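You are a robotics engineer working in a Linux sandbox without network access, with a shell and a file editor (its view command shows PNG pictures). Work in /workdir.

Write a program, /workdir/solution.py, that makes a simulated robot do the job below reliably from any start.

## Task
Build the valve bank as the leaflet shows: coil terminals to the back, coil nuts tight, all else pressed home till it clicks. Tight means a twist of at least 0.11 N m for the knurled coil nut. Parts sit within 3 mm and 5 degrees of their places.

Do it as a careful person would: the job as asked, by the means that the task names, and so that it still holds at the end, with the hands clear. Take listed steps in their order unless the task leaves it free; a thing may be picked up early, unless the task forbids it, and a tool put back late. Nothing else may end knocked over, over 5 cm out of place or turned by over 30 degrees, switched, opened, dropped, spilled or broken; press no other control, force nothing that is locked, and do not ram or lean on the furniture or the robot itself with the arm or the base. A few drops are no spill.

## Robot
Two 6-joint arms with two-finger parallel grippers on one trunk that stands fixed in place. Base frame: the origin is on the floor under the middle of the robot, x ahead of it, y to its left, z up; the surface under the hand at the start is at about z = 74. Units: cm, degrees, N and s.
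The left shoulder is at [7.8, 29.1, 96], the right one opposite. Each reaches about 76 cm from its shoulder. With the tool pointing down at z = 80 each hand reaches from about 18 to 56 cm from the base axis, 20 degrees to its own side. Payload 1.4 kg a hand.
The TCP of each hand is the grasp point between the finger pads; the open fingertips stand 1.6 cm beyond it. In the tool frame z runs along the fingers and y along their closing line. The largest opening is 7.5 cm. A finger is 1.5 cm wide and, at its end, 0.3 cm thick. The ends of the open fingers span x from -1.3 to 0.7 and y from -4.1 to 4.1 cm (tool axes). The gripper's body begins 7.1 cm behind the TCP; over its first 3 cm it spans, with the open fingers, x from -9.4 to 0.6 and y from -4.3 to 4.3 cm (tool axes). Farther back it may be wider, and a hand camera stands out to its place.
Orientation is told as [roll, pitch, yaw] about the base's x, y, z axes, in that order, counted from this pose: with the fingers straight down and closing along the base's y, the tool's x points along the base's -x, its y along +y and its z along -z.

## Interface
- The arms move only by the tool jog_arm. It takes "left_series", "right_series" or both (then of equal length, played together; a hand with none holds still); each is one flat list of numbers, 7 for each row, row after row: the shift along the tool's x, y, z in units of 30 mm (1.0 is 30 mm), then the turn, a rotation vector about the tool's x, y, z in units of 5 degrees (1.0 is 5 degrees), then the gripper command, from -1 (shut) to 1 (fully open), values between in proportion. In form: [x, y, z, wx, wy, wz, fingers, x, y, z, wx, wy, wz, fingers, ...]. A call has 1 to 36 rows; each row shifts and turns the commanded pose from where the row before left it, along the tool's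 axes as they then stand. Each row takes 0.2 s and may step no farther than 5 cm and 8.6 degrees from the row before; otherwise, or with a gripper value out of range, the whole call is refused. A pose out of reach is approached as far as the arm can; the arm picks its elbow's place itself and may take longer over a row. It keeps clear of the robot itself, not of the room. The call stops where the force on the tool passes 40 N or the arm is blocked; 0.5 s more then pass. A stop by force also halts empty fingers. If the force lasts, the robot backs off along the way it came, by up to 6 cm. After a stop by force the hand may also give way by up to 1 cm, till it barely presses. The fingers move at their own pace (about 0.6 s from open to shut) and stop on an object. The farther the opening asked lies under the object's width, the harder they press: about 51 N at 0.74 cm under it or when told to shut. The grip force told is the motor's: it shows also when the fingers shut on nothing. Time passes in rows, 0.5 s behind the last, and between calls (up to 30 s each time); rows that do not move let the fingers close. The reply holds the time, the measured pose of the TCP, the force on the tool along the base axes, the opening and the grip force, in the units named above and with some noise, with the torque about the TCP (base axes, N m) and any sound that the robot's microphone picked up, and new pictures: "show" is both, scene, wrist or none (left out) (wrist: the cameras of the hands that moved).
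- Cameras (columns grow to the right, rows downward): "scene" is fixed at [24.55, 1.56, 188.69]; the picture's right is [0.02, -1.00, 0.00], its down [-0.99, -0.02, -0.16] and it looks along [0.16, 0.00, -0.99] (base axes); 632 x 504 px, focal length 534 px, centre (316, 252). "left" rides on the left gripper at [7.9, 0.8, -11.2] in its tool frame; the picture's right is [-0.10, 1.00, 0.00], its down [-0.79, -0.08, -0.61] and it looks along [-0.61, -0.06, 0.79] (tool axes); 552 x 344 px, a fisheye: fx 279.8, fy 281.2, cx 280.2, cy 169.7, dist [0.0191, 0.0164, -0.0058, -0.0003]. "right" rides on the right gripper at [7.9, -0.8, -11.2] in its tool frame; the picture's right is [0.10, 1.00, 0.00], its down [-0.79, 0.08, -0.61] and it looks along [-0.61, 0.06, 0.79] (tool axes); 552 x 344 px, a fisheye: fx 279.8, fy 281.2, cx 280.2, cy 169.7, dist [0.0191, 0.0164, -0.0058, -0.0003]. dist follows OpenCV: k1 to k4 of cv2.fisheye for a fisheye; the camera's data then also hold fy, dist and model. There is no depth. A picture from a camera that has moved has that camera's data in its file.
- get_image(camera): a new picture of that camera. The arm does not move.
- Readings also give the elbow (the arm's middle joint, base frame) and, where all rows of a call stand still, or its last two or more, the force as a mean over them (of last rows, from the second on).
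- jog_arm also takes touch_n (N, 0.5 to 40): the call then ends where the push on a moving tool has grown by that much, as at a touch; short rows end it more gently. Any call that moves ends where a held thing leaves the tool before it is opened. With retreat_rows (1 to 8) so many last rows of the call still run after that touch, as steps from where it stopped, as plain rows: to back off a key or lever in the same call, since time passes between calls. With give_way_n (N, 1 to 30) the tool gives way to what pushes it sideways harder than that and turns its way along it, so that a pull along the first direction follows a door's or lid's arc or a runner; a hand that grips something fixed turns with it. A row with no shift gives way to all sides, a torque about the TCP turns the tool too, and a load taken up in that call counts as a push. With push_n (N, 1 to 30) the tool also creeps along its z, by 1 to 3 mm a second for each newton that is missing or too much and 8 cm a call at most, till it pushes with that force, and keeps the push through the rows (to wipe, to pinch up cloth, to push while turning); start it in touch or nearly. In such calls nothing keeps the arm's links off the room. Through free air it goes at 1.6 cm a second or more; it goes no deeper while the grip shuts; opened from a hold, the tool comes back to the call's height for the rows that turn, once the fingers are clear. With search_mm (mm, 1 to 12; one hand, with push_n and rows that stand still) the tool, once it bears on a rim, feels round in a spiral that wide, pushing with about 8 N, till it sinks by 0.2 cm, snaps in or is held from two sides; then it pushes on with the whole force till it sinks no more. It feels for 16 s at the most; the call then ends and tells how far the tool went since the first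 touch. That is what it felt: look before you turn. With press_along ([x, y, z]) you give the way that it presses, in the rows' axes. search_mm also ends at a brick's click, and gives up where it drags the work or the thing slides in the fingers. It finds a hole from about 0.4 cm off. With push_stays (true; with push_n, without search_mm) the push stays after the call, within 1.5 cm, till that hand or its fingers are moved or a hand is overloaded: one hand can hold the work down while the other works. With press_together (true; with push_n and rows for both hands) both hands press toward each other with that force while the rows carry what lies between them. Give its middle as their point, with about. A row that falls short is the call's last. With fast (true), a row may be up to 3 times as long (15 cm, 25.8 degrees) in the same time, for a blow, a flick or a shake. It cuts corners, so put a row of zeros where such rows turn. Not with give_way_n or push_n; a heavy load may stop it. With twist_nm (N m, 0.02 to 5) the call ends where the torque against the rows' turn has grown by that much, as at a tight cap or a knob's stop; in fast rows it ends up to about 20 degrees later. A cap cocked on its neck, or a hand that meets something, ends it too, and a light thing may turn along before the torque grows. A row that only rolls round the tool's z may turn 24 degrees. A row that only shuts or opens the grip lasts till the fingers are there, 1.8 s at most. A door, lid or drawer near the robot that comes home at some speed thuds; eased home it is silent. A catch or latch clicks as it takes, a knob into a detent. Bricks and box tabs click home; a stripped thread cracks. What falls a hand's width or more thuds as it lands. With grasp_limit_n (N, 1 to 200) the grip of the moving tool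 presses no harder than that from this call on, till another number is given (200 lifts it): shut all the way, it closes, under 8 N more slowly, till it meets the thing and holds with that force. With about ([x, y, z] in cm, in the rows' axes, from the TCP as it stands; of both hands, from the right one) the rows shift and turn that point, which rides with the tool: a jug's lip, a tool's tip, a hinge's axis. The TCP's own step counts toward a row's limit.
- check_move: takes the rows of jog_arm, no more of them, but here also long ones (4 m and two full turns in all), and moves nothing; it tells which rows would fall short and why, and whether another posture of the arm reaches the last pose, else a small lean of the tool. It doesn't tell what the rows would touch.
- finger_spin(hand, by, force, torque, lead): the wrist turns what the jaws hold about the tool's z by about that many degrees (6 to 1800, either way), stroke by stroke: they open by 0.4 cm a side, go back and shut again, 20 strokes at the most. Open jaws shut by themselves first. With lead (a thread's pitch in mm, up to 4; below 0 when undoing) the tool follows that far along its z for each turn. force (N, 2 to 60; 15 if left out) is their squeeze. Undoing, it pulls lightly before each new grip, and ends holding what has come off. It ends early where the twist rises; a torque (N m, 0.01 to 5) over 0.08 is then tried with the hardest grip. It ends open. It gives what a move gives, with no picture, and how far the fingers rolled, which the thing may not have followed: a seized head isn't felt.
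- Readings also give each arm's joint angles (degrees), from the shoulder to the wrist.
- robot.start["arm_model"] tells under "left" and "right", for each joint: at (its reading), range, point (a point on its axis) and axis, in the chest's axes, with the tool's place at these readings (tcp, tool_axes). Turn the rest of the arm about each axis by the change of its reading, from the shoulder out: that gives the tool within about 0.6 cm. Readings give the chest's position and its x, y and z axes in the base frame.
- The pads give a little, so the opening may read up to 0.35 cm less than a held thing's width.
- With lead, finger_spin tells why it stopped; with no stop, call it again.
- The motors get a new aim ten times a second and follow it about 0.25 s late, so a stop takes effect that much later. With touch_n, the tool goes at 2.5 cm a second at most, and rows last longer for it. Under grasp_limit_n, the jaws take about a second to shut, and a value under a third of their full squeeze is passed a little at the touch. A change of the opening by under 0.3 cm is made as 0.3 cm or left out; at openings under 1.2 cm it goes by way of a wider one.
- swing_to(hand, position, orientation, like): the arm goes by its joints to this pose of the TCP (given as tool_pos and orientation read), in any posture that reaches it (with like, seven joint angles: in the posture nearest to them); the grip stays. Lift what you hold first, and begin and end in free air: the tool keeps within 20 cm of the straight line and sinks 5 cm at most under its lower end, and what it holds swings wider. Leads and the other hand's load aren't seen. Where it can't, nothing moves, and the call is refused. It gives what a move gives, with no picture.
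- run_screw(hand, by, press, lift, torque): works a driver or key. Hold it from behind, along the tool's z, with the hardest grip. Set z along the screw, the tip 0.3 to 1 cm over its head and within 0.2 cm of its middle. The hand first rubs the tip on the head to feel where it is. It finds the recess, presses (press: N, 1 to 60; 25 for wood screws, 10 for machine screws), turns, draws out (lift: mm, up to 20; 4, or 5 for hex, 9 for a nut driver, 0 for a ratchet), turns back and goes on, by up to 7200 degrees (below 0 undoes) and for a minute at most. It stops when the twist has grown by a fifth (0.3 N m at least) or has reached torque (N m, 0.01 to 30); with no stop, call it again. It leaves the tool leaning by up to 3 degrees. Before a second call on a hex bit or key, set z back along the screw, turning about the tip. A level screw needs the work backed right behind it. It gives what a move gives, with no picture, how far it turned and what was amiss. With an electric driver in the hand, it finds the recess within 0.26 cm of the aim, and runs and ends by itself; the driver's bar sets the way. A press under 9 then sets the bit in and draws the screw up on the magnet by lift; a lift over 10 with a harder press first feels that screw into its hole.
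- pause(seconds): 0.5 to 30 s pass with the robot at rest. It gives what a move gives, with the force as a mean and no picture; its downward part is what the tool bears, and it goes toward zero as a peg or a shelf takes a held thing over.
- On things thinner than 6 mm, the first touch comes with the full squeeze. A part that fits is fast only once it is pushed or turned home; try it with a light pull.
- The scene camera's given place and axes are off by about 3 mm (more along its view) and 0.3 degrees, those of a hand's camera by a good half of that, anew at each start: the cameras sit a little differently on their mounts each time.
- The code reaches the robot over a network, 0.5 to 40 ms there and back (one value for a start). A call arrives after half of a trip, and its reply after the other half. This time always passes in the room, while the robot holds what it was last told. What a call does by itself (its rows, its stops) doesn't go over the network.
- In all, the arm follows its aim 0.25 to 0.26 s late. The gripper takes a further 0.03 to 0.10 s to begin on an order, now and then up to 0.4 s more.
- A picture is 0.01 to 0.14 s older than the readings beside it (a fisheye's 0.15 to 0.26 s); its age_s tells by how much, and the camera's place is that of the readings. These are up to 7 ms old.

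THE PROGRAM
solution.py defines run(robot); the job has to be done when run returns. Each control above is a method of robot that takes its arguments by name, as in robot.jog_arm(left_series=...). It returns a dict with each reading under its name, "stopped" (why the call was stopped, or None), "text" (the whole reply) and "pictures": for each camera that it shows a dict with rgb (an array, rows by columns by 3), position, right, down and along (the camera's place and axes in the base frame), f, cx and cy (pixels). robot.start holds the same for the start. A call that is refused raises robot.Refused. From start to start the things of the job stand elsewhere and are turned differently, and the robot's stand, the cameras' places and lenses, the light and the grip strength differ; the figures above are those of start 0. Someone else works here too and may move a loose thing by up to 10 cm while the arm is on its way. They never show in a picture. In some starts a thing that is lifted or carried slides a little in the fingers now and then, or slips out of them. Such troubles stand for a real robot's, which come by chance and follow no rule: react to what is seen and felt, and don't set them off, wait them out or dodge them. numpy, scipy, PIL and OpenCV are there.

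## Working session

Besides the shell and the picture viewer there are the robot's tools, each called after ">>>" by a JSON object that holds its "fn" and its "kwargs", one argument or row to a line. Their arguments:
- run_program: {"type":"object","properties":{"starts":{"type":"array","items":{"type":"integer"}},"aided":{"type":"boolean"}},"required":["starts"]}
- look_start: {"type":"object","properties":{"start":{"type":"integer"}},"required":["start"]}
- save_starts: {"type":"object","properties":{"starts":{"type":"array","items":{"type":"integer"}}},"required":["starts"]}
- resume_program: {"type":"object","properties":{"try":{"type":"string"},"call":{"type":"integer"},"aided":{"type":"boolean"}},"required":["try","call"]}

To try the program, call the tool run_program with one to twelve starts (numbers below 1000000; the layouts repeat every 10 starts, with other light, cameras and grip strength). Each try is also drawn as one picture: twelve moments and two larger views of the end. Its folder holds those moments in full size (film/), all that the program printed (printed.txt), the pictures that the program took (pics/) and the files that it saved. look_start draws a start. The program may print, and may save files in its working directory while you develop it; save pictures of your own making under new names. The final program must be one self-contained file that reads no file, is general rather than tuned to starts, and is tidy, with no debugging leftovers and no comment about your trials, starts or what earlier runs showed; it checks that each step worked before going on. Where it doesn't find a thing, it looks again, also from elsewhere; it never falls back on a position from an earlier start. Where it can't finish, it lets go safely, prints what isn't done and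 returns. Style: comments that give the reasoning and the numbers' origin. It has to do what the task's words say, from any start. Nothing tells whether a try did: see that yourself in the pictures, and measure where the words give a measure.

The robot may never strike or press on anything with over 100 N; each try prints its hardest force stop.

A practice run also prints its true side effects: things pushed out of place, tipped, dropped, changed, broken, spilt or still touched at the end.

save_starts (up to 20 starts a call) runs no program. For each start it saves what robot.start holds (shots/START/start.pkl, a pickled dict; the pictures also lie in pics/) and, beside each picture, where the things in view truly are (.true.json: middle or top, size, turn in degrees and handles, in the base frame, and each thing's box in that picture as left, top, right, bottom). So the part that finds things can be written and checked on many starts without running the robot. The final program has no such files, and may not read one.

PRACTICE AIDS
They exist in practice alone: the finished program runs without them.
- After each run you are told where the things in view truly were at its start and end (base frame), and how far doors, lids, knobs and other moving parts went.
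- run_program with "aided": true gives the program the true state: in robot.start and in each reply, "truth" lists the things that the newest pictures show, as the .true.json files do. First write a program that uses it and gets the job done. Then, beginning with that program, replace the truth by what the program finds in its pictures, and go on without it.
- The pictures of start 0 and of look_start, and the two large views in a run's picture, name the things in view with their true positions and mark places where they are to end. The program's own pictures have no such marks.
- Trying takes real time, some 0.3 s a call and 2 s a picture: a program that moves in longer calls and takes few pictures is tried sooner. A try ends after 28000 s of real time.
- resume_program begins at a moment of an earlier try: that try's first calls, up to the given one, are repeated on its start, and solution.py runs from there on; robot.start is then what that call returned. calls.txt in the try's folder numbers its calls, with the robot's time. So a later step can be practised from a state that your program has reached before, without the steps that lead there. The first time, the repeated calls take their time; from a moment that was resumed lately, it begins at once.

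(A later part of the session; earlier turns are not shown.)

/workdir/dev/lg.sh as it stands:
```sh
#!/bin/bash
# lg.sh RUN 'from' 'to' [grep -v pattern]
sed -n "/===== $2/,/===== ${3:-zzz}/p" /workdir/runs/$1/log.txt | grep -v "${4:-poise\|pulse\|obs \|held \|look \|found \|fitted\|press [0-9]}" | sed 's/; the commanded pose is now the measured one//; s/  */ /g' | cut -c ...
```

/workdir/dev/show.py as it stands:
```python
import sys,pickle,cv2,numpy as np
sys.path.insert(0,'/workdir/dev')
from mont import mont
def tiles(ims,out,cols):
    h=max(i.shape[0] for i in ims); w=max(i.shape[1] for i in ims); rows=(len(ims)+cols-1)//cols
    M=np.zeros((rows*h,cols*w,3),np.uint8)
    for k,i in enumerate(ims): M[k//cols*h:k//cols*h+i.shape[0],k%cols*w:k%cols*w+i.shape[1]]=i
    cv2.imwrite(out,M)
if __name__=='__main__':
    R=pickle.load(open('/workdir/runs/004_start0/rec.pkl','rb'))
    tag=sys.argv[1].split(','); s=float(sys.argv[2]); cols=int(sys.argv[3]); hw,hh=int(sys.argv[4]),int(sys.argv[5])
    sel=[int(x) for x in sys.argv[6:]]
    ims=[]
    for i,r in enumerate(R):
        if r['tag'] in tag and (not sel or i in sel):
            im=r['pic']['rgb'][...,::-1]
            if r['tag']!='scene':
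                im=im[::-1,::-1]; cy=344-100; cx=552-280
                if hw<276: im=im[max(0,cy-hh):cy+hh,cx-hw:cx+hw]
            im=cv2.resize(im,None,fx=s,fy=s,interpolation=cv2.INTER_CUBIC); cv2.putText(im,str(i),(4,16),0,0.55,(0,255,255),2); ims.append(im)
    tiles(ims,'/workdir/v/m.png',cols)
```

```bash
cd /workdir; W=200 dev/lg.sh 038_start1001 'nut on the orange' 'stopper in the yellow' 'poise|pulse|lower|obs|rest|seen|find' | head -220
```

```text
===== nut on the orange valve 2095.9 2528.0 1949
 later silencer [ 69.63 -25.62 74.88] 3.29
 later nut [68.43 -9.26 74.61] 12.45
 pick nut R [68.43 -9.26 74.61] lean 50.0 yaw 60.0 w 2.05 $ 11.25 15.23 True False
 look 181 pick nut 2534.9
 obs 1 20.7 reach 12 share 0.82 615 [ 0.05 0.43 -0.21 -0.13 0.69 -0.02]
 rest 0 15.95 1.91 0.69 91
 rest 2 9.63 1.22 0.26 114
 rest 1 8.29 0.8 0.43 174
 find nut [0.15 0.15 0. ] 0
 obs 1 1.2 reach 18 share 0.66 116 [ 0.09 0.15 0.01 0.02 -0.04 -0. ]
 look 182 confirm nut 2543.3
 obs 1 20.7 reach 11 share 0.76 92 [-0. -0.02 0.05 -0.07 -0.01 0.15]
 rest 0 19.76 3.5 0.58 57
 rest 2 12.85 2.34 0.43 61
 find nut [-0.46 -0.15 0. ] 0
 obs 1 1.2 reach 12 share 0.62 75 [-0.46 -0.21 -0.03 -0.02 0.1 0. ]
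 confirm nut [68.06 -9.33 74.61] True
== hard nut [68.06 -9.33 74.61] 35.81 10.08 [-3. -5.2 0. ]
 pick nut R [68.06 -9.33 74.61] lean 52.5 yaw 61.47 w 2.05 $ 7.58 30.66 False False
 look 183 pick nut 2578.9
 obs 1 20.7 reach 11 share 0.8 522 [-0.06 0.33 -0.26 -0.22 0.58 -0.02]
 rest 0 13.16 1.69 0.65 93
 rest 2 7.37 1.01 0.4 112
 find nut [0.46 0.31 0. ] 0
 obs 1 1.2 reach 18 share 0.67 119 [ 0.45 0.15 0.02 0.03 -0.05 0. ]
 pick nut R [68.51 -9.18 74.61] lean 52.5 yaw 62.09 w 2.05 $ 15.37 38.44 False False
 look 184 pick nut 2584.2
 obs 1 1.2 reach 21 share 0.77 115 [-0.17 0.05 0.03 0. -0.01 -0. ]
 poise 0.11 [-0.05 0.15 0. 0.22 -0.29 0.06] [ 0.03 -0.02 0.43 -0.32 0.3 -0.32]
 poise 0.75 [-0.22 0.07 0. 0.19 -0.11 0.03] [ 0.03 1.29 -0.29 -0.7 0.27 -0.29]
 pulse [ 0.48 0.41 -0. ] [-0.1 -0.05 -0.09 0.36 0.43 0.07] [1.71 1.5 0.98 1.2 1.04 1.66]
 poise 0.83 [-0.09 0.08 0. -0.11 -0.52 -0.1 ] [ 0.04 -0.04 -0.29 0.31 0.26 -0.48]
 lower 0.93 0.84 [-0.05 0.43 -0.17 0.13 0.03 -0.06] [-1.92 1.74]
 poise 0.29 [-0.08 0.15 0. -0.06 -0.58 -0.07] [-0.05 -0.16 -0.49 0.17 0.31 -0.41]
 pulse [-0.08 0.55 -0.13] [-0. 0.13 -0.3 -0.02 0.62 -0.23] [1.74 1.5 0.92 1.2 1. 1.66]
 poise 0.42 [-0.05 -0.01 0. -0.47 -0.43 -0.6 ] [-0.06 -0.22 -0.08 0.14 0.2 -0.3 ]
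 lower 0.62 0.57 [-0.02 0.53 0.19 -0.09 -0.01 -0.01] [-1.92 1.74]
 poise 0.19 [-0.09 -0.02 0. -0.45 -0.46 -0.65] [-0.06 0.06 -0.51 0.2 0.22 -0.39]
 touch False 0.35 0.51
 grasp nut width 1.94 2.05 57.1 [-0.26 -0.03 -0.35 -0.58 -0.21 -0.48]
 look 185 pick nut 2597.0
 held 0 0.0 0.76 84 [-0.06 -0.09 0.12 0.05 -0.05 0. ]
 collar 0.8 0.39 0.04
 look 186 put 2607.8
 held 0 0.0 0.4 75 [-0.01 0. -0.17 0. 0.49 -0.01]
 poise 1.62 [ 0.96 0.8 0. 2.42 -3.11 -0.01] [ 0.09 0. -0.4 0.48 0.22 -0.27]
 poise 0.27 [ 0.1 0.15 0. 0.65 -0.2 -0.55] [ 0.14 1.21 0.5 -1.09 -0.96 -0.85]
 lower 1.26 1.78 [ 0.05 1.02 0. -1.3 -0.21 0.02] [-1.92 1.68]
 later silencer [ 69.63 -25.62 74.88] 3.41
 pick nut R [43.17 -6.84 74.61] lean 30.0 yaw 63.39 w 2.05 $ 0.44 3.09 True False
 look 187 pick nut 2622.4
 obs 1 20.7 reach 9 share 0.77 845 [ 0.02 -0. 0. 0.36 -0.12 -0.02]
 rest 0 22.64 4.06 0.84 90
 rest 2 13.27 2.52 0.56 105
 find nut [-0.15 -0.15 0. ] 0
 obs 1 1.2 reach 17 share 0.83 116 [-0.17 -0.22 -0.01 0.01 -0.01 0.01]
 pick nut R [42.99 -7.05 74.61] lean 30.0 yaw 64.89 w 2.05 $ 0.44 3.09 True False
 look 188 pick nut 2626.7
 obs 1 1.2 reach 19 share 0.79 126 [-0.04 0.06 -0.01 -0.01 0.01 0. ]
 poise -0.42 [ 0.23 -0.02 0. -0.01 -0.08 -0.84] [-0.15 -0.05 -0.39 0.15 0.29 -0.29]
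 poise 0.46 [ 0.39 0.1 0. 0.18 -0.52 -0.8 ] [-0.13 1.39 -0.38 -0.2 0.3 -0.3 ]
 pulse [-1.02 -0.33 0.11] [ 0.04 -0.13 0.01 -0.99 -0.38 -0.03] [1.76 1.48 0.92 1.2 1. 1.73]
 poise 0.66 [ 0.02 -0. 0. 0.08 0.41 -0.71] [-0.1 -0.04 -0.4 0.19 0.32 -0.24]
 lower 1.53 2.11 [-0.01 1.14 -0.02 -0.01 0.07 -0.05] [-1.92 1.59]
 touch True 0.09 0.02
 grasp nut width 1.95 2.05 57.1 [ 0.04 0.04 0.04 -0.02 0.22 -0.6 ]
 look 189 pick nut 2634.5
 held 0 0.0 0.88 107 [ 0.01 0.05 -0.02 -0.07 0.03 -0. ]
 collar 0.88 0.41 0.11
 look 190 insert nut on the orange valve 2641.8
 obs 1 20.7 reach 8 share 0.71 286 [ 0.08 0.03 -0.05 0.06 -0.15 -0. ]
 obs 2 5.0 reach 5 share 0.83 270 [-0.02 0.01 -0.03 0.32 -0.04 0.01]
 held 0 0.0 0.88 106 [ 0. -0. -0. -0.28 0.29 -0.01]
 collar 0.88 0.3 0.11
 poise 2.22 [-0.01 0.07 0. 0.57 -0.37 -0.06] [-0.1 -0.06 -0.38 0.14 0.1 -0.22]
 pulse [-0.06 0.21 0. ] [ 0.01 0.02 -0.04 -0.05 0.38 0.01] [1.77 1.48 0.92 1.2 0.91 1.73]
 poise 2.24 [ 0.02 -0.06 0. 0.24 -0.46 -0.24] [-0.07 -0.18 -0.35 0.21 0.11 -0.39]
 lower 1.69 1.81 [ 0.02 1.92 0.02 0.03 0.01 -0. ] [-1.92 1.59]
 poise 0.43 [ 0.09 0. 0. 0.21 -0.51 -0.2 ] [-0. -0.19 -0.39 0.22 0.25 -0.39]
 pulse [-0.2 -0.1 -0. ] [ 0.02 -0. -0. -0.23 -0.13 -0.01] [1.76 1.46 0.92 1.2 0.91 1.73]
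 poise 0.47 [-0.01 -0.01 0. 0.24 -0.28 -0.17] [-0.08 -0.16 -0.38 0.25 0.31 -0.37]
 look 191 insert nut on the orange valve 2647.7
 obs 1 20.7 reach 5 share 0.7 314 [ 0.03 0.02 -0.01 0.04 -0.13 -0.02]
 obs 2 5.0 reach 5 share 0.82 348 [-0.02 -0.03 0. 0.35 0.01 -0.21]
 held 0 0.0 0.81 97 [-0. 0. -0. -0.14 0.16 0. ]
 poise 0.47 [ 0.02 -0.05 0. 0.47 -0.53 -0.41] [-0.07 -0.16 -0.38 0.22 0.28 -0.38]
 entry 1 [ 0.07 0.11 0.46 -0.29 0.08 0.27]
 lower 1.66 1.79 [ 0.03 0.67 -0. -0.07 -0.05 -0.01] [-1.92 1.59]
 press 3 [56.65 -6.63 83.56] [1.7, 0.4, 7.4] 1.95 
 press 5 [56.66 -6.61 83.6 ] [-3.5, -0.4, 6.6] 1.95 
 pull 36.78 0.1 [ -0.35 0.08 0.65 -0.83 2.08 -115.44] [-9.3, -5.9, -11.5]
 pressed nut on the orange valve True False [ -0.35 0.08 0.65 -0.83 2.08 -115.44]
 look 192 check nut on the orange valve 2662.5
 obs 1 20.7 reach 9 share 0.94 208 [ 0.02 0.02 0.05 0.04 -0. 0.03]
 obs 2 5.0 reach 5 share 0.8 210 [-0. -0.09 0.01 0.56 -0.31 -0.22]
 fitted nut on the orange valve 0.4 0.86 122 [ 0. -0.02 0.59 -0.85 -1.08 -0.03]
 off nut on the orange valve [ 0. -0.02 0.59 -0.85 -1.08 -0.03] []
 stroke 10.23 120.0 45.0 90.0
 look 193 screw 2673.0
 obs 1 20.7 reach 9 share 0.96 86 [ 0.06 -0.01 0.07 0.02 -0.07 -0.12]
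 obs 2 5.0 reach 5 share 0.79 284 [-0.08 -0.01 -0.03 0.32 -0.93 0.55]
 poise 1.46 [-0.2 -0.03 0. -0.48 0.81 -0.72] [-0.09 -0.12 -0.37 0.38 0.2 -0.37]
 pulse [0.47 0. 0.2 ] [ 0.02 -0.06 0.01 0.5 0. 0.23] [1.76 1.46 0.92 1.18 0.91 1.72]
 poise 1.46 [ 0.02 -0. 0. -0.36 0.2 -0.58] [-0.08 -0.11 -0.4 0.16 0.28 -0.4 ]
 lower 1.56 1.71 [ 0. 1.99 0.03 0.13 0.03 -0.03] [-1.93 1.59]
 poise 0.11 [ 0.21 0.05 0. -0.22 -0.47 -0.57] [-0.06 -0.2 -0.16 -0.08 0.26 -0.38]
 pulse [-0.51 -0. -0. ] [-0.05 -0.01 -0.27 -0.45 0.01 -0.01] [1.79 1.46 0.92 1.18 0.91 1.72]
 poise 0.3 [-0.07 0.02 0. -0.36 0.06 -0.53] [-0.01 -0.16 -0.12 0.14 0.27 -0.37]
 lower 0.5 0.55 [-0. 1.03 -0.33 0.26 -0.02 -0.01] [-1.93 1.59]
 poise -0.56 [ 0.02 0.07 0. -0.26 -0.26 -0.52] [-0.05 -0.16 -0.4 0.18 0.28 -0.37]
 lower -0.66 -0.73 [-0.02 -0.36 -0.18 0.29 0.01 0.04] [-1.93 1.59]
 poise -0.26 [ 0.08 0.05 0. -0.24 -0.46 -0.54] [-0.1 -0.29 -0.37 0.2 0.25 -0.35]
 lower -0.46 -0.5 [ 0.03 -0.13 -0.02 0.28 -0.05 0. ] [-1.93 1.59]
 poise -0.21 [ 0.16 0.1 0. -0.15 -0.69 -0.51] [-0.01 -0.27 -0.32 0.15 0.26 -0.38]
 lower -0.51 -0.56 [ 0.08 -0.55 0.19 -0.03 -0.01 0.01] [-1.93 1.59]
 poise 0.08 [ 0.3 0.07 0. -0.07 -0.87 -0.57] [-0.06 -0.26 -0.42 0.06 0.29 -0.36]
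 pulse [-0.71 -0. -0.16] [ 0.08 0.01 -0.03 -1.34 0.01 -0.06] [1.44 1.46 0.97 1.18 0.91 1.72]
 poise 0.19 [-0.19 -0.13 0. -0.4 0.38 -0.69] [-0.14 -0.18 -0.35 0.83 0.27 -0.48]
 stroke 0.55 [0.24 0.19 0.25] turned 118.18 z 0.07 1.99 0 []
 look 194 screw 2705.6
 obs 1 20.7 reach 9 share 0.94 111 [-0.01 0.01 0.08 0.02 -0.03 -0.11]
 obs 2 5.0 reach 6 share 0.84 305 [-0.05 -0.05 -0.03 0.15 -0.53 0.36]
 poise 0.84 [-0.16 -0.09 0. -0.38 0.37 -0.53] [-0.08 -0.19 0.07 -0.95 0.04 0.45]
 pulse [ 0.45 -0.16 0.07] [ 0. -0.03 0.07 0.67 -0.11 0.08] [1.44 1.49 0.97 1.06 0.91 1.71]
 poise 0.75 [ 0.11 0.01 0. -0.11 -0.27 -0.43] [-0.05 -0.13 -0.46 0.05 0.22 -0.4 ]
 lower 0.85 0.94 [ 0.03 0.82 -0.08 0.1 0.01 -0.03] [-1.93 1.61]
 poise 0.14 [ 0.19 0. 0. -0.09 -0.41 -0.47] [-0.05 -0.06 -0.39 0.17 0.27 -0.39]
 pulse [-0.4 -0.15 -0. ] [-0.02 -0.07 0.09 -0.34 -0.11 -0.01] [1.47 1.51 0.97 1.06 0.91 1.71]
 poise 0.17 [ 0.06 0.02 0. -0.07 -0.09 -0.43] [-0.04 -0.09 -0.48 0.21 0.22 -0.39]
 stroke 0.51 [-0.03 -0.01 0.23] turned 117.26 z 0.66 2.02 0 []
 look 195 screw 2725.8
 obs 1 20.7 reach 9 share 0.81 121 [-0.06 -0. 0.06 0.02 -0.06 -0.16]
 obs 2 5.0 reach 5 share 0.83 304 [-0.03 -0.04 -0.03 -0.17 -0.48 0.46]
 poise 0.62 [-0.03 -0.01 0. -0.15 -0.15 -0.56] [-0.09 -0.09 -0.37 -0.82 0.1 0.29]
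 lower 0.72 0.79 [-0.02 0.66 -0.02 0.01 0.04 -0.1 ] [-1.93 1.57]
 poise 0.1 [-0.04 -0.01 0. -0.23 -0.08 -0.63] [-0.05 -0.12 -0.36 0.31 0.23 -0.39]
 stroke 0.47 [0.07 0.02 0.16] turned 117.36 z 0.26 1.98 0 []
 look 196 screw 2744.1
 obs 1 20.7 reach 9 share 0.54 119 [-0.02 -0.03 0.01 -0.01 0. 0.02]
 obs 2 5.0 reach 5 share 0.83 309 [-0.03 -0.04 -0.02 -0.06 -0.35 0.43]
 poise 0.71 [ 0.06 -0.08 0. -0.07 -0.17 -0.26] [-0.06 -0.16 -0.23 -0.8 0.16 0.39]
 lower 0.81 0.88 [ 0.02 0.8 -0. -0.01 0.01 0.02] [-1.93 1.57]
 poise 0.07 [ 0.13 -0.12 0. -0.04 -0.22 -0.35] [-0.08 -0.07 -0.35 0.21 0.27 -0.34]
 pulse [-0.15 -0.45 -0. ] [-0.01 -0.01 -0.01 -0.11 -0.49 0.05] [1.49 1.49 0.97 1.06 0.91 1.71]
 poise 0.01 [ 0.02 0. 0. 0.36 0.05 -0.19] [-0.04 -0.17 -0.34 0.27 0.29 -0.46]
 stroke 0.43 [-0.02 0. 0.07] turned 118.25 z 0.22 1.99 0 []
 look 197 screw 2765.1
 obs 1 20.7 reach 9 share 0.94 118 [ 0.02 0. 0.05 0.03 -0.12 -0.21]
 obs 2 5.0 reach 6 share 0.81 303 [-0.04 -0.06 -0.03 0.06 -0.4 0.29]
 poise 0.67 [-0.07 -0.19 0. -0.33 0.43 -0.59] [-0.08 -0.24 -0.19 -0.27 0.02 0.58]
 pulse [ 0.37 -0.52 0.13] [ 0.09 0. -0.03 0.35 -0.59 0.1 ] [1.49 1.45 0.97 1.07 0.91 1.73]
 poise 0.57 [ 0.01 -0.08 0. 0.27 0.31 -0.45] [-0.14 -0.14 -0.37 0.33 0.33 -0.38]
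 lower 0.67 0.73 [-0.03 0.96 -0.05 0.05 0.04 -0.06] [-1.93 1.64]
 poise -0.18 [ 0.03 -0.02 0. 0.27 0.26 -0.46] [-0.01 -0.05 -0.37 0.21 0.26 -0.37]
 stroke 0.39 [-0.07 0. -0.11] turned 117.35 z 0.03 2.02 0 []
 look 198 screw 2784.5
 obs 1 20.7 reach 9 share 0.94 118 [-0.01 -0.01 0.03 0.01 -0.07 -0.06]
 obs 2 5.0 reach 6 share 0.77 299 [-0.04 -0.03 -0.04 0.13 -0.37 0.17]
 poise 0.8 [-0.14 -0.17 0. -0.19 0.13 -0.51] [-0.1 -0.29 0.21 -0.66 0.11 0.57]
 pulse [ 0.5 -0.37 0. ] [-0. -0.02 0.02 0.64 -0.43 -0.09] [1.49 1.42 0.97 1. 0.91 1.73]
 poise 0.69 [ 0.04 0.02 0. 0.34 -0.2 -0.46] [-0.04 -0.12 -0.42 0.18 0.31 -0.32]
 lower 0.79 0.87 [-0.01 1.18 -0.01 0.09 0.02 0. ] [-1.93 1.64]
 poise -0.34 [ 0.11 0.01 0. 0.34 -0.3 -0.5 ] [-0.07 -0.11 -0.39 0.29 0.24 -0.39]
 lower -0.44 -0.49 [-0.01 -0.18 -0.01 0.09 -0.01 0.03] [-1.93 1.64]
 poise -0.1 [ 0.13 0.03 0. 0.4 -0.52 -0.49] [-0.05 -0.14 -0.39 0.31 0.25 -0.41]
 stroke 0.35 [-0.13 -0.02 -0.04] turned 117.61 z 0.06 1.98 0 []
 look 199 screw 2806.8
 obs 1 20.7 reach 9 share 0.97 117 [-0.02 -0.01 0.1 0.01 -0.02 -0.1 ]
 obs 2 5.0 reach 5 share 0.81 302 [-0.04 -0.01 -0.04 0.18 -0.37 0.13]
 poise 0.79 [-0.15 -0.21 0. -0.38 0.37 -0.5 ] [-0.1 -0.07 -0.05 -0.49 0.01 0.27]
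 pulse [ 0.57 -0.49 0.08] [-0.01 0.02 -0. 0.48 -0.57 0.08] [1.49 1.38 0.97 1.05 0.91 1.73]
 poise 0.64 [-0.05 -0.01 0. 0.24 0.12 -0.29] [-0.04 -0.16 -0.4 0.41 0.32 -0.41]
 lower 0.74 0.81 [-0.01 0.71 0.01 0.19 0.02 -0.03] [-1.93 1.65]
 poise 0.06 [ 0.06 0.02 0. 0.28 -0.05 -0.36] [-0.05 -0.03 -0.43 0.27 0.25 -0.34]
 stroke 0.31 [-0.05 -0.01 0.13] turned 117.25 z 0.24 2.03 0 []
 look 200 screw 2826.8
 obs 1 20.7 reach 9 share 0.96 119 [-0.02 -0.01 0.05 -0. -0.02 -0. ]
 obs 2 5.0 reach 5 share 0.81 300 [-0.04 -0. -0.04 0.02 -0.27 0.1 ]
 poise 0.82 [-0.17 -0.21 0. -0.2 0.55 -0.42] [-0.12 -0.12 -0.02 -0.5 0.08 0.42]
 pulse [ 0.61 -0.47 0.13] [-0. -0.04 0.05 0.72 -0.38 0.03] [1.49 1.43 0.97 0.99 0.91 1.78]
 poise 0.71 [ 0.06 -0.03 0. 0.31 0.03 -0.29] [-0.05 -0.09 -0.47 0.21 0.16 -0.31]
 lower 0.81 0.89 [ 0.02 1.18 -0.01 0.12 -0.01 -0.09] [-1.93 1.68]
 poise -0.29 [ 0.11 -0.02 0. 0.31 -0.02 -0.37] [-0.03 -0.09 -0.35 0.27 0.21 -0.39]
 lower -0.39 -0.43 [-0.01 -0.15 -0. 0.17 -0.06 0.03] [-1.93 1.68]
 poise -0.23 [ 0.19 0.02 0. 0.4 -0.24 -0.34] [-0.05 -0.19 -0.39 0.22 0.23 -0.4 ]
 lower -0.43 -0.47 [-0.04 -0.09 -0.31 0.57 0.01 0. ] [-1.93 1.68]
 poise -0.13 [ 0.33 0.06 0. 0.52 -0.64 -0.34] [-0.09 -0.23 -0.44 0.28 0.27 -0.41]
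 pulse [-0.77 -0.07 -0.09] [ 0.02 -0.02 -0.41 -0.3 0. -0.12] [1.75 1.47 0.96 0.99 0.91 1.78]
 poise 0.12 [ 0.08 -0.03 0. 0.4 -0.12 -0.45] [-0.08 -0.1 -0.01 -0.16 0.18 -0.38]
 stroke 0.27 [-0.08 0.06 0.18] turned 117.39 z 0.27 1.99 0 []
 look 201 screw 2851.0
 obs 1 20.7 reach 9 share 0.91 126 [-0.01 -0.01 0.05 0.01 -0.12 -0.15]
 obs 2 5.0 reach 5 share 0.75 290 [-0.03 -0.03 -0.04 0.42 -0.18 0.05]
 poise 0.71 [-0.09 -0.13 0. -0.17 0.09 -0.56] [-0.04 -0.05 -0.4 -0.48 0.09 0.33]
 lower 0.81 0.89 [ 0.08 0.99 0.01 0.02 -0.01 -0.08] [-1.93 1.66]
 poise -0.12 [-0.04 -0.18 0. -0.15 0.17 -0.72] [-0.04 -0.05 -0.39 0.3 0.25 -0.34]
 pulse [ 0.29 -0.49 0. ] [-0. -0. -0.04 0.63 -0.5 0.06] [1.75 1.46 0.96 0.8 0.91 1.78]
 poise -0.22 [ 0.12 0.01 0. 0.44 -0.2 -0.55] [-0.05 -0.13 -0.35 -0.03 0.26 -0.47]
 lower -0.32 -0.35 [-0.02 -0.14 -0. 0.12 -0. -0.09] [-1.93 1.66]
 poise -0.2 [ 0.17 0.05 0. 0.46 -0.31 -0.58] [-0.05 -0.24 -0.41 0.28 0.22 -0.43]
 lower -0.4 -0.45 [-0. -0.11 -0.1 0.09 -0.02 0. ] [-1.93 1.66]
 poise -0.19 [ 0.21 0.04 0. 0.47 -0.37 -0.6 ] [-0.07 -0.22 -0.49 0.32 0.22 -0.4 ]
 stroke 0.23 [-0.24 -0.03 -0.13] turned 117.32 z -0.01 2.0 0 []
 look 202 screw 2874.4
 obs 1 20.7 reach 9 share 0.96 123 [ 0.06 -0. 0.05 0. -0.04 -0.06]
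 obs 2 5.0 reach 6 share 0.74 298 [-0.05 -0.09 -0.05 0.49 -0.29 0.15]
 poise 0.79 [-0.28 -0.18 0. -0.21 0.7 -0.39] [-0.04 -0.16 0.08 -0.3 0.15 0.49]
 pulse [ 0.82 -0.29 0.14] [ 0.04 0. -0.01 1.08 -0.29 0.17] [1.75 1.46 0.96 0.7 0.91 1.76]
 poise 0.66 [ 0.11 -0.03 0. 0.3 -0.25 -0.23] [-0.09 -0.13 -0.39 0.06 0.25 -0.44]
 lower 0.76 0.83 [ 0.08 0.73 -0.01 0.12 -0.02 -0. ] [-1.93 1.67]
 poise 0.06 [ 0.19 -0.05 0. 0.32 -0.33 -0.34] [-0.02 -0.07 -0.37 0.27 0.21 -0.32]
 pulse [-0.34 -0.29 -0. ] [-0.03 -0.03 -0. -0.27 -0.14 0.02] [1.8 1.54 0.96 0.7 0.91 1.76]
 poise 0.09 [ 0.05 -0.02 0. 0.38 -0.04 -0.27] [-0.03 -0.1 -0.39 0.24 0.1 -0.43]
 stroke 0.19 [-0.04 0.04 0.16] turned 117.4 z 0.23 1.99 0 []
 look 203 screw 2895.1
 obs 1 20.7 reach 9 share 0.59 127 [-0.07 -0. 0.02 -0.01 0.03 0.06]
 obs 2 5.0 reach 6 share 0.82 291 [-0.02 -0.01 -0.03 0.15 -0.05 0.07]
 twist 0.73 []
 poise 0.68 [ 0.03 -0.09 0. -0.24 0.27 -0.39] [-0.11 -0.04 -0.32 -0.78 0.01 0.3 ]
```

```bash
cd /workdir; W=170 dev/lg.sh 038_start1001 'nut on the orange' 'stopper in the yellow' 'poise\|pulse\|lower\|obs \|rest \|seen\|find\|found\|hunt nut' | sed -n '60,175p'; grep -n "tilt\|inspect" runs/038_start1001/log.txt
```

```text
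 look 201 screw 2851.0
 stroke 0.23 [-0.24 -0.03 -0.13] turned 117.32 z -0.01 2.0 0 []
 look 202 screw 2874.4
 stroke 0.19 [-0.04 0.04 0.16] turned 117.4 z 0.23 1.99 0 []
 look 203 screw 2895.1
 twist 0.73 []
 stroke 0.14 [-0.03 0.12 0.14] turned 118.85 z 0.22 1.99 0 []
 look 204 screw 2915.8
 twist 0.39 []
 stroke 0.1 [-0.05 0.08 0.11] turned 117.54 z 0.35 2.02 0 []
 look 205 screw 2935.3
 twist 1.33 []
 stroke 0.06 [-0.03 -0.01 0.21] turned 118.59 z 0.3 1.99 0 []
 look 206 screw 2956.6
 twist 0.66 []
 stroke 0.02 [-0.02 -0. 0.1 ] turned 117.33 z 0.18 1.99 0 []
 look 207 screw 2982.4
 twist 0.71 []
 !! ['stopped in row 9 (right hand): the held thing left the tool']
 stroke 0.02 [0.01 0.05 0.12] turned 54.0 z -0.32 0.0 0 []
 look 208 screw 2997.5
 twist -0.13 []
 !! ['stopped in row 6 (right hand): the held thing left the tool']
 stroke 0.02 [ 0.06 -0.09 0.15] turned 27.82 z -0.38 0.0 0 []
 look 209 screw 3012.4
 twist -0.24 []
 !! ['stopped in row 6 (right hand): the held thing left the tool']
 stroke 0.02 [0.02 0.03 0.06] turned 27.78 z -0.45 0.0 0 []
SNAG nut on the orange valve Snag('the nut does not come tight') ['attempt', '<lambda>', 'secure', 'tighten']
 look 210 survey
 look 211 check nut on the orange valve 3053.2
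 look 212 check nut on the orange valve 3058.8
 look 213 check nut on the orange valve 3066.5
 off nut on the orange valve None []
SNAG nut on the orange valve Snag('the part is not on its seat') ['attempt', '<lambda>', 'secure']
 look 214 survey
 look 215 check nut on the orange valve 3088.5
 look 216 check nut on the orange valve 3094.1
 look 217 check nut on the orange valve 3101.8
 off nut on the orange valve None []
 look 218 survey
 look 220 confirm nut 3148.1
 look 221 confirm nut 3155.1
 look 222 confirm nut 3163.9
 confirm nut [67.98 1.1 74.61] False
 look 223 confirm nut 3170.6
 look 224 confirm nut 3177.5
 look 225 confirm nut 3186.2
 confirm nut [67.98 1.08 74.61] False
 look 241 confirm nut 3437.8
 look 242 confirm nut 3444.1
 look 243 confirm nut 3452.8
 confirm nut [64.55 1.3 74.61] False
 look 244 confirm nut 3459.5
 look 245 confirm nut 3465.7
 look 246 confirm nut 3474.4
 confirm nut [64.55 1.3 74.61] False
 look 255 confirm nut 3596.2
 look 256 confirm nut 3602.1
 look 257 confirm nut 3610.4
 confirm nut [ 44.47 -27.55 74.61] False
 look 258 confirm nut 3616.4
 look 259 confirm nut 3622.1
 look 260 confirm nut 3630.3
 confirm nut [ 44.47 -27.55 74.61] False
 look 269 survey
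 look 270 check nut on the orange valve 3749.2
 look 271 check nut on the orange valve 3754.7
 look 272 check nut on the orange valve 3762.3
 off nut on the orange valve None []
 look 273 survey
 look 275 confirm nut 3807.6
 look 276 confirm nut 3814.3
 look 277 confirm nut 3822.9
 confirm nut [67.83 1.09 74.61] False
 look 278 confirm nut 3829.9
 look 279 confirm nut 3836.5
 look 280 confirm nut 3845.2
 confirm nut [67.83 1.1 74.61] False
 look 296 confirm nut 4097.0
 look 297 confirm nut 4103.4
 look 298 confirm nut 4112.1
 confirm nut [64.55 1. 74.61] False
 look 299 confirm nut 4118.7
 look 300 confirm nut 4125.0
 look 301 confirm nut 4133.7
 confirm nut [64.55 1. 74.61] False
 look 310 confirm nut 4255.1
 look 311 confirm nut 4260.9
 look 312 confirm nut 4269.2
 confirm nut [ 44.47 -27.55 74.61] False
 look 313 confirm nut 4275.4
 look 314 confirm nut 4281.1
 look 315 confirm nut 4289.5
 confirm nut [ 44.47 -27.55 74.61] False
 look 324 survey
 look 325 check nut on the orange valve 4407.7
 look 326 check nut on the orange valve 4413.4
 look 327 check nut on the orange valve 4420.9
 off nut on the orange valve None []
 look 328 survey
 look 330 confirm nut 4466.9
 look 331 confirm nut 4474.0
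 look 332 confirm nut 4483.1
 confirm nut [68.3 0.95 74.61] False
 look 333 confirm nut 4504.3
 confirm nut [58.71 -4.43 81.01] True
== hunted nut [58.71 -4.43 81.01] 0 2.74
 later silencer [ 69.63 -25.62 74.88] 3.35
== early nut [58.71 -4.43 81.01]
 look 334 confirm nut 4510.7
 confirm nut [58.76 -4.44 81.01] True
== hard nut [58.76 -4.44 81.01] 8.68 inf [-16. 0. 0.]
== drag nut [58.76 -4.44 81.01] [-16. 0. 0.] lean 37.5 [-0.79 0. 0.61 -0. 1. -0. -0.61 -0. -0.79]
 look 335 drag 4541.6
 drag [-16. 0. 0.] 1.5 [-0.02 0.09 -0.19 0.97 0.45 0.76] [-3.2, -1.2, 2.6]
3432:    look 445 inspect 5751.3
3434:    tilt blue valve 0.88 0.15 []
3435:    look 446 inspect 5755.1
3437:    tilt green valve 0.85 0.85 []
3438:    look 447 inspect 5773.0
3440:    tilt yellow valve 0.85 0.36 []
3441:    look 448 inspect 5777.0
3443:    tilt orange valve 0.81 0.64 []
```

```bash
cd /workdir; python3 dev/zoom.py 2 3 038_start1001:206 038_start1001:207 038_start1001:208 038_start1001:209 038_start1001:211 038_start1001:212 plain; cat dev/zoom.py; W=170 dev/lg.sh 038_start1001 'nut on the orange' 'stopper in the yellow' 'poise\|pulse\|lower\|obs \|rest \|seen\|find\|found\|hunt nut' | sed -n '175,275p'
```

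```text
# zoom.py scale cols RUN:idx[:cx:cy] ... ; crop 110x110 px round the fingertips
import sys,pickle,cv2,numpy as np,glob
sys.path.insert(0,'/workdir/dev')
from show import tiles
s=float(sys.argv[1]); cols=int(sys.argv[2]); ims=[]; C={}; plain='plain' in sys.argv
for x in sys.argv[3:]:
    if x=='plain': continue
    run,i,*c=x.split(':'); cx,cy,h=(list(map(int,c))+[282,140,65][len(c):])
    if run not in C: C[run]=pickle.load(open(glob.glob('/workdir/runs/'+run+'*')[0]+'/rec.pkl','rb'))
    r=C[run][int(i)]; rgb=cv2.imdecode(np.frombuffer(r['pic']['rgb'],np.uint8),1)
    im=cv2.resize(np.ascontiguousarray(rgb[...,::-1]),None,fx=s,fy=s,interpolation=cv2.INTER_CUBIC)
    im=(255*(im/255.)**0.7).astype(np.uint8)
    for f in [] if plain else r['fits']:
        for p,g in zip(f['pixels'],f['matched']):
            u,v=np.rint((p+.5)*s-.5).astype(int); im[v-1:v+1,u-1:u+1]=(0,255,0) if g>0.3 else (255,0,255)
    im=np.ascontiguousarray(im[int((cy-h)*s):int((cy+h)*s),int((cx-h)*s):int((cx+h)*s)][::-1,::-1])
    cv2.putText(im,f"{x} {r['tag']}",(4,14),0,0.45,(0,255,255),1); ims.append(im)
tiles(ims,'/workdir/v/m.png',cols)
 drag [-16. 0. 0.] 1.5 [-0.02 0.09 -0.19 0.97 0.45 0.76] [-3.2, -1.2, 2.6]
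 dragged [-15.95 -0.35 -0.82 -0.12 10.33 0.73] [5.1, 2.9, -1.2] 
 look 336 survey
 look 337 confirm nut 4580.0
 look 338 confirm nut 4585.7
 look 339 confirm nut 4593.9
 confirm nut [44.77 -4.44 74.61] False
 look 371 confirm nut 5057.2
 look 372 confirm nut 5062.9
 look 373 confirm nut 5071.0
 confirm nut [ 54.33 -29.67 74.61] False
 look 374 confirm nut 5076.9
 look 375 confirm nut 5082.6
 look 376 confirm nut 5090.7
 confirm nut [ 54.34 -29.77 74.61] False
 look 377 survey
 look 378 check nut on the orange valve 5110.9
 fitted nut on the orange valve 0.0 0.82 74 [ 0.02 -0.03 0.01 0.67 0.21 0. ]
 off nut on the orange valve [ 0.02 -0.03 0.01 0.67 0.21 0. ] []
== adopted nut on the orange valve
 look 379 check nut on the orange valve 5114.4
 fitted nut on the orange valve 0.0 0.82 73 [ 0.02 -0.03 -0.01 0.56 0.18 0. ]
 off nut on the orange valve [ 0.02 -0.03 -0.01 0.56 0.18 0. ] []
 stroke 10.16 120.0 45.0 90.0
 look 380 screw 5121.8
 twist 1.5 []
 !! ['stopped in row 5 (right hand): the torque grew by the amount asked']
 stroke 0 [-0.01 0.08 0.03] turned 25.05 z 0.18 1.95 1 []
 look 381 screw 5134.0
 twist 2.05 []
 !! ['stopped in row 3 (right hand): the torque grew by the amount asked']
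 stroke 0 [ 0.04 -0.01 0.07] turned 5.96 z 0.15 1.92 2 []
 look 382 check nut on the orange valve 5146.9
 fitted nut on the orange valve 0.0 0.74 105 [-0.03 0. -0.04 1.43 -0.39 0.01]
 off nut on the orange valve [-0.03 0. -0.04 1.43 -0.39 0.01] []
===== stopper in the yellow valve 5036.2 5146.9 2975
```

View /workdir/v/m.png

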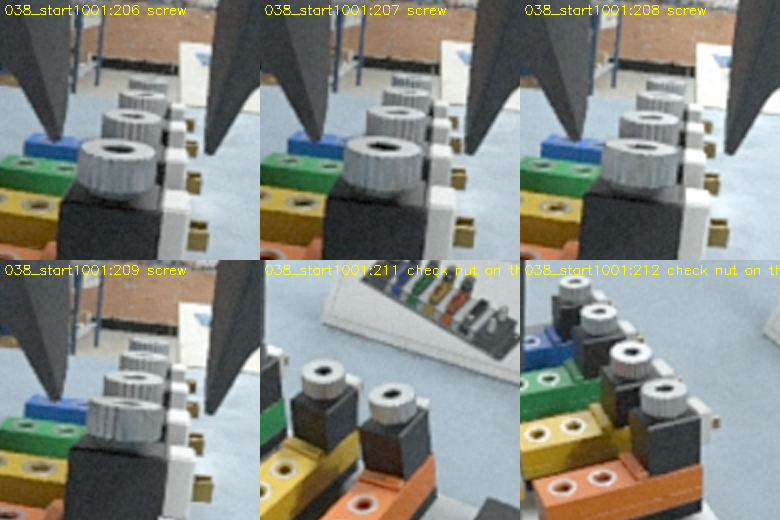

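```bash
cd /workdir; python3 dev/zoom.py 1.4 4 038_start1001:207:282:150:130 038_start1001:209:282:150:130 038_start1001:211:282:150:130 038_start1001:212:282:150:130 038_start1001:213:282:150:130 038_start1001:333:282:150:130 038_start1001:335:282:150:130 038_start1001:378:282:150:130 038_start1001:380:282:150:130 038_start1001:382:282:150:130 038_start1001:448:282:150:130; sed -n '/look 206 screw/,/look 214 survey/p' runs/038_start1001/log.txt | cut -c1-200
```

```text
    look 206 screw 2956.6
      obs 1 20.7 reach 9 share 0.97 119 [ 0.01 -0.01  0.07  0.01 -0.02 -0.08]
      obs 2 5.0 reach 5 share 0.81 299 [-0.04 -0.02 -0.04  0.18 -0.23  0.04]
    twist 0.66 []
      poise 0.77 [-0.22 -0.14  0.   -0.26  0.52 -0.54] [-0.09 -0.16  0.02 -0.31  0.03  0.38]
      pulse [ 0.64 -0.22  0.1 ] [ 0.03 -0.02  0.    0.27 -0.24  0.19] [1.8  1.56 0.96 0.9  0.91 1.77]
      poise 0.73 [-0.13 -0.07  0.    0.02  0.24 -0.37] [-0.08 -0.1  -0.38  0.68  0.27 -0.5 ]
      lower 0.83 0.91 [-0.    1.16  0.01  0.32  0.   -0.01] [-1.93  1.68]
      poise -0.3 [ 0.05 -0.02  0.    0.1  -0.13 -0.37] [-0.04 -0.06 -0.38  0.23  0.24 -0.4 ]
      lower -0.4 -0.44 [-0.02 -0.09 -0.12  0.18 -0.   -0.  ] [-1.93  1.68]
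      poise -0.21 [ 0.17  0.07  0.    0.17 -0.49 -0.37] [-0.04 -0.13 -0.37  0.32  0.2  -0.41]
      lower -0.41 -0.45 [-0.01 -0.12 -0.3   0.44 -0.04  0.02] [-1.93  1.68]
      poise -0.04 [ 0.33  0.14  0.    0.36 -1.03 -0.33] [-0.05 -0.1  -0.38  0.29  0.29 -0.45]
      pulse [-0.85  0.14 -0.21] [ 0.03 -0.   -0.03 -0.71  0.06 -0.41] [1.87 1.56 0.85 0.9  0.95 1.77]
      poise 0.04 [ 0.03  0.02  0.    0.14 -0.12 -0.65] [-0.08 -0.12 -0.34  0.18  0.33 -0.22]
    stroke 0.02 [-0.02 -0.    0.1 ] turned 117.33 z 0.18 1.99 0  []
    look 207 screw 2982.4
      obs 1 20.7 reach 9 share 0.94 130 [-0.02 -0.01  0.05  0.01 -0.04 -0.08]
      obs 2 5.0 reach 5 share 0.81 288 [-0.04 -0.04 -0.06  0.6  -0.14  0.01]
    twist 0.71 []
      poise 0.66 [-0.13 -0.19  0.   -0.13  0.39 -0.67] [-0.09 -0.1  -0.17 -0.63  0.08  0.43]
      pulse [ 0.5  -0.44  0.1 ] [ 0.04 -0.03 -0.    0.51 -0.55  0.02] [1.87 1.5  0.85 0.9  0.95 1.81]
      poise 0.56 [ 0.   -0.03  0.    0.48  0.14 -0.55] [-0.1  -0.11 -0.35  0.3   0.36 -0.34]
      lower 0.66 0.72 [-0.01  0.63 -0.01 -0.05  0.01 -0.02] [-1.93  1.66]
      poise 0.05 [-0.   -0.03  0.    0.46  0.18 -0.55] [-0.06 -0.07 -0.36  0.31  0.25 -0.43]
   !! ['stopped in row 9 (right hand): the held thing left the tool; the commanded pose is now the measured one']
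    stroke 0.02 [0.01 0.05 0.12] turned 54.0 z -0.32 0.0 0  []
    look 208 screw 2997.5
      obs 1 20.7 reach 9 share 0.97 122 [-0.04 -0.01  0.05 -0.02  0.03  0.17]
      obs 2 5.0 reach 5 share 0.74 303 [-0.01  0.11  0.03 -1.46  0.17 -0.02]
    twist -0.13 []
      poise 0.74 [-0.23  0.03  0.   -0.45  0.56  0.03] [-0.11 -0.14  0.13 -1.22  0.01  0.81]
      pulse [0.48 0.25 0.1 ] [ 0.03 -0.01 -0.01  0.48  0.04  0.08] [1.87 1.5  0.85 0.9  1.07 1.81]
      poise 0.73 [-0.03  0.03  0.   -0.37  0.06  0.04] [-0.09 -0.12 -0.34  0.31  0.45 -0.4 ]
      lower 0.83 0.9 [-0.06  0.81 -0.01 -0.02  0.01 -0.06] [-1.93  1.66]
      poise 0.09 [-0.05  0.09  0.   -0.38  0.11  0.06] [-0.05 -0.04 -0.35  0.3   0.25 -0.4 ]
   !! ['stopped in row 6 (right hand): the held thing left the tool; the commanded pose is now the measured one']
    stroke 0.02 [ 0.06 -0.09  0.15] turned 27.82 z -0.38 0.0 0  []
    look 209 screw 3012.4
      obs 1 20.7 reach 9 share 0.96 122 [-0.02 -0.01  0.07  0.01 -0.04 -0.12]
      obs 2 5.0 reach 5 share 0.51 303 [-0.01  0.26  0.06 -1.06  0.13 -0.06]
    twist -0.24 []
      poise 0.69 [-0.14  0.12  0.   -0.22  0.39 -0.38] [-0.12 -0.05 -0.08 -0.75  0.12  0.29]
      pulse [0.15 0.45 0.08] [ 0.01  0.01 -0.01  0.56  0.38 -0.  ] [1.87 1.5  0.85 0.7  1.11 1.86]
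      poise 0.71 [ 0.13  0.07  0.   -0.42 -0.25 -0.49] [-0.06 -0.13 -0.35 -0.09  0.31 -0.32]
      lower 0.81 0.88 [ 0.02  1.4  -0.25  0.52  0.04 -0.09] [-1.93  1.68]
      poise -0.34 [ 0.3   0.09  0.   -0.34 -0.69 -0.55] [-0.03 -0.06 -0.23  0.12  0.23 -0.4 ]
      lower -0.44 -0.49 [ 0.01 -0.15  0.02  0.09 -0.01 -0.02] [-1.93  1.68]
      poise -0.33 [ 0.37  0.1   0.   -0.26 -0.83 -0.56] [-0.06 -0.23 -0.36  0.24  0.27 -0.43]
      lower -0.53 -0.58 [ 0.01 -0.15 -0.1   0.14  0.04  0.01] [-1.93  1.68]
      poise -0.24 [ 0.4   0.09  0.   -0.24 -0.93 -0.57] [-0.05 -0.21 -0.38  0.3   0.27 -0.41]
      lower -0.54 -0.59 [-0.03 -0.08 -0.41  0.5   0.01  0.02] [-1.93  1.68]
      poise -0.05 [ 0.45  0.12  0.   -0.18 -1.22 -0.55] [-0.06 -0.2  -0.36  0.3   0.22 -0.39]
      pulse [-1.09 -0.06 -0.21] [ 0.02  0.02  0.01 -1.22 -0.08 -0.09] [1.8  1.49 0.92 0.7  1.11 1.86]
      poise 0.01 [-0.01 -0.02  0.   -0.41 -0.04 -0.62] [-0.08 -0.14 -0.38  0.44  0.25 -0.53]
   !! ['stopped in row 6 (right hand): the held thing left the tool; the commanded pose is now the measured one']
    stroke 0.02 [0.02 0.03 0.06] turned 27.78 z -0.45 0.0 0  []
SNAG nut on the orange valve Snag('the nut does not come tight') ['attempt', '<lambda>', 'secure', 'tighten']
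    look 210 survey
   found gauge [ 43.09 -16.61  76.09] clear 0
   found silencer [ 69.61 -25.61  74.88] clear 0
   found silencer [ 45.51 -26.61  74.88] clear 0
   found nipple [ 29.27 -19.87  74.87] clear 0
   found stopper [ 51.4  -27.23  74.63] clear 0
   found stopper [ 38.04 -46.08  74.63] clear 0
    look 211 check nut on the orange valve 3053.2
      obs 1 20.7 reach 7 share 0.9 498 [ 0.01  0.03 -0.1  -0.08 -0.06 -0.08]
      obs 2 5.0 reach 5 share 0.25 213 [ 0.02  0.07  0.04 -0.38  0.14 -0.07]
    look 212 check nut on the orange valve 3058.8
      obs 1 20.7 reach 7 share 0.78 314 [ 0.02 -0.12 -0.07 -0.11 -0.04 -0.04]
      obs 2 5.0 reach 5 share 0.11 185 [-0.    0.01  0.02 -0.19 -0.01  0.03]
    look 213 check nut on the orange valve 3066.5
      obs 1 20.7 reach 6 share 0.88 583 [ 0.02  0.07 -0.05  0.05 -0.07 -0.03]
      obs 2 5.0 reach 5 share 0.27 121 [ 0.02  0.01  0.01 -0.    0.1  -0.11]
    off nut on the orange valve None []
SNAG nut on the orange valve Snag('the part is not on its seat') ['attempt', '<lambda>', 'secure']
    look 214 survey
```

View /workdir/v/m.png

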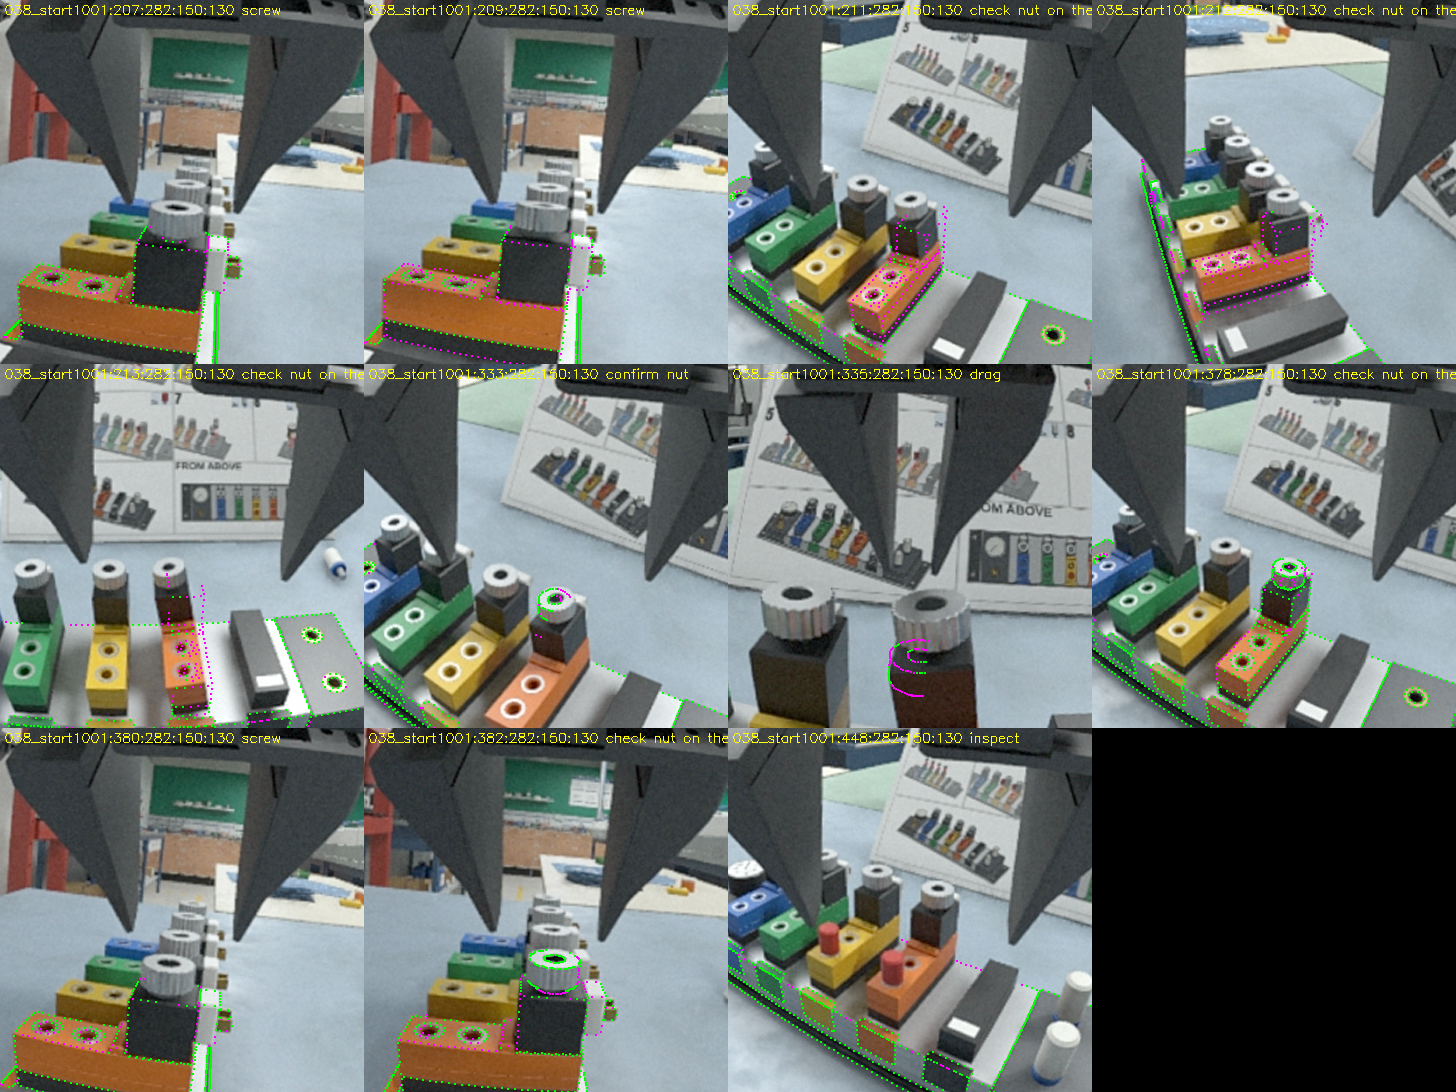

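```bash
cd /workdir; python3 dev/zoom.py 2 4 038_start1009:106:282:130:80 038_start1009:107:282:130:80 038_start1009:108:282:130:80 038_start1009:110:282:130:80 038_start1009:111:282:130:80 038_start1009:112:282:130:80 038_start1009:113:282:130:80 038_start1009:116:282:130:80 038_start1009:120:282:130:80 038_start1009:121:282:130:80 038_start1009:122:282:130:80 038_start1009:124:282:130:80 plain; grep -h -B0 -A1 "left the tool" runs/03[678]_*/log.txt | grep -c stroke; for d in runs/03[678]_*; do awk -v d=$d '/^    stroke [0-9.]+ [0-9.]+ -?[0-9.]+ -?[0-9.]+$/ {lean=$4; n[lean]++} /left the tool/ {f=1; next} f&&/stroke/ {print d, lean, $0} {f=0}' $d/log.txt; done; cat runs/03[678]_*/log.txt | awk '/^    stroke [0-9.]+ [0-9.]+ -?[0-9.]+ -?[0-9.]+$/ {n[$4]++} END {for (k in n) print k, n[k]}' | sort -n
```

```text
3
runs/038_start1001 45.0     stroke 0.02 [0.01 0.05 0.12] turned 54.0 z -0.32 0.0 0  []
runs/038_start1001 45.0     stroke 0.02 [ 0.06 -0.09  0.15] turned 27.82 z -0.38 0.0 0  []
runs/038_start1001 45.0     stroke 0.02 [0.02 0.03 0.06] turned 27.78 z -0.45 0.0 0  []
10.0 34
15.0 20
20.0 7
25.0 11
30.0 9
35.0 19
40.0 6
45.0 14
50.0 5
```

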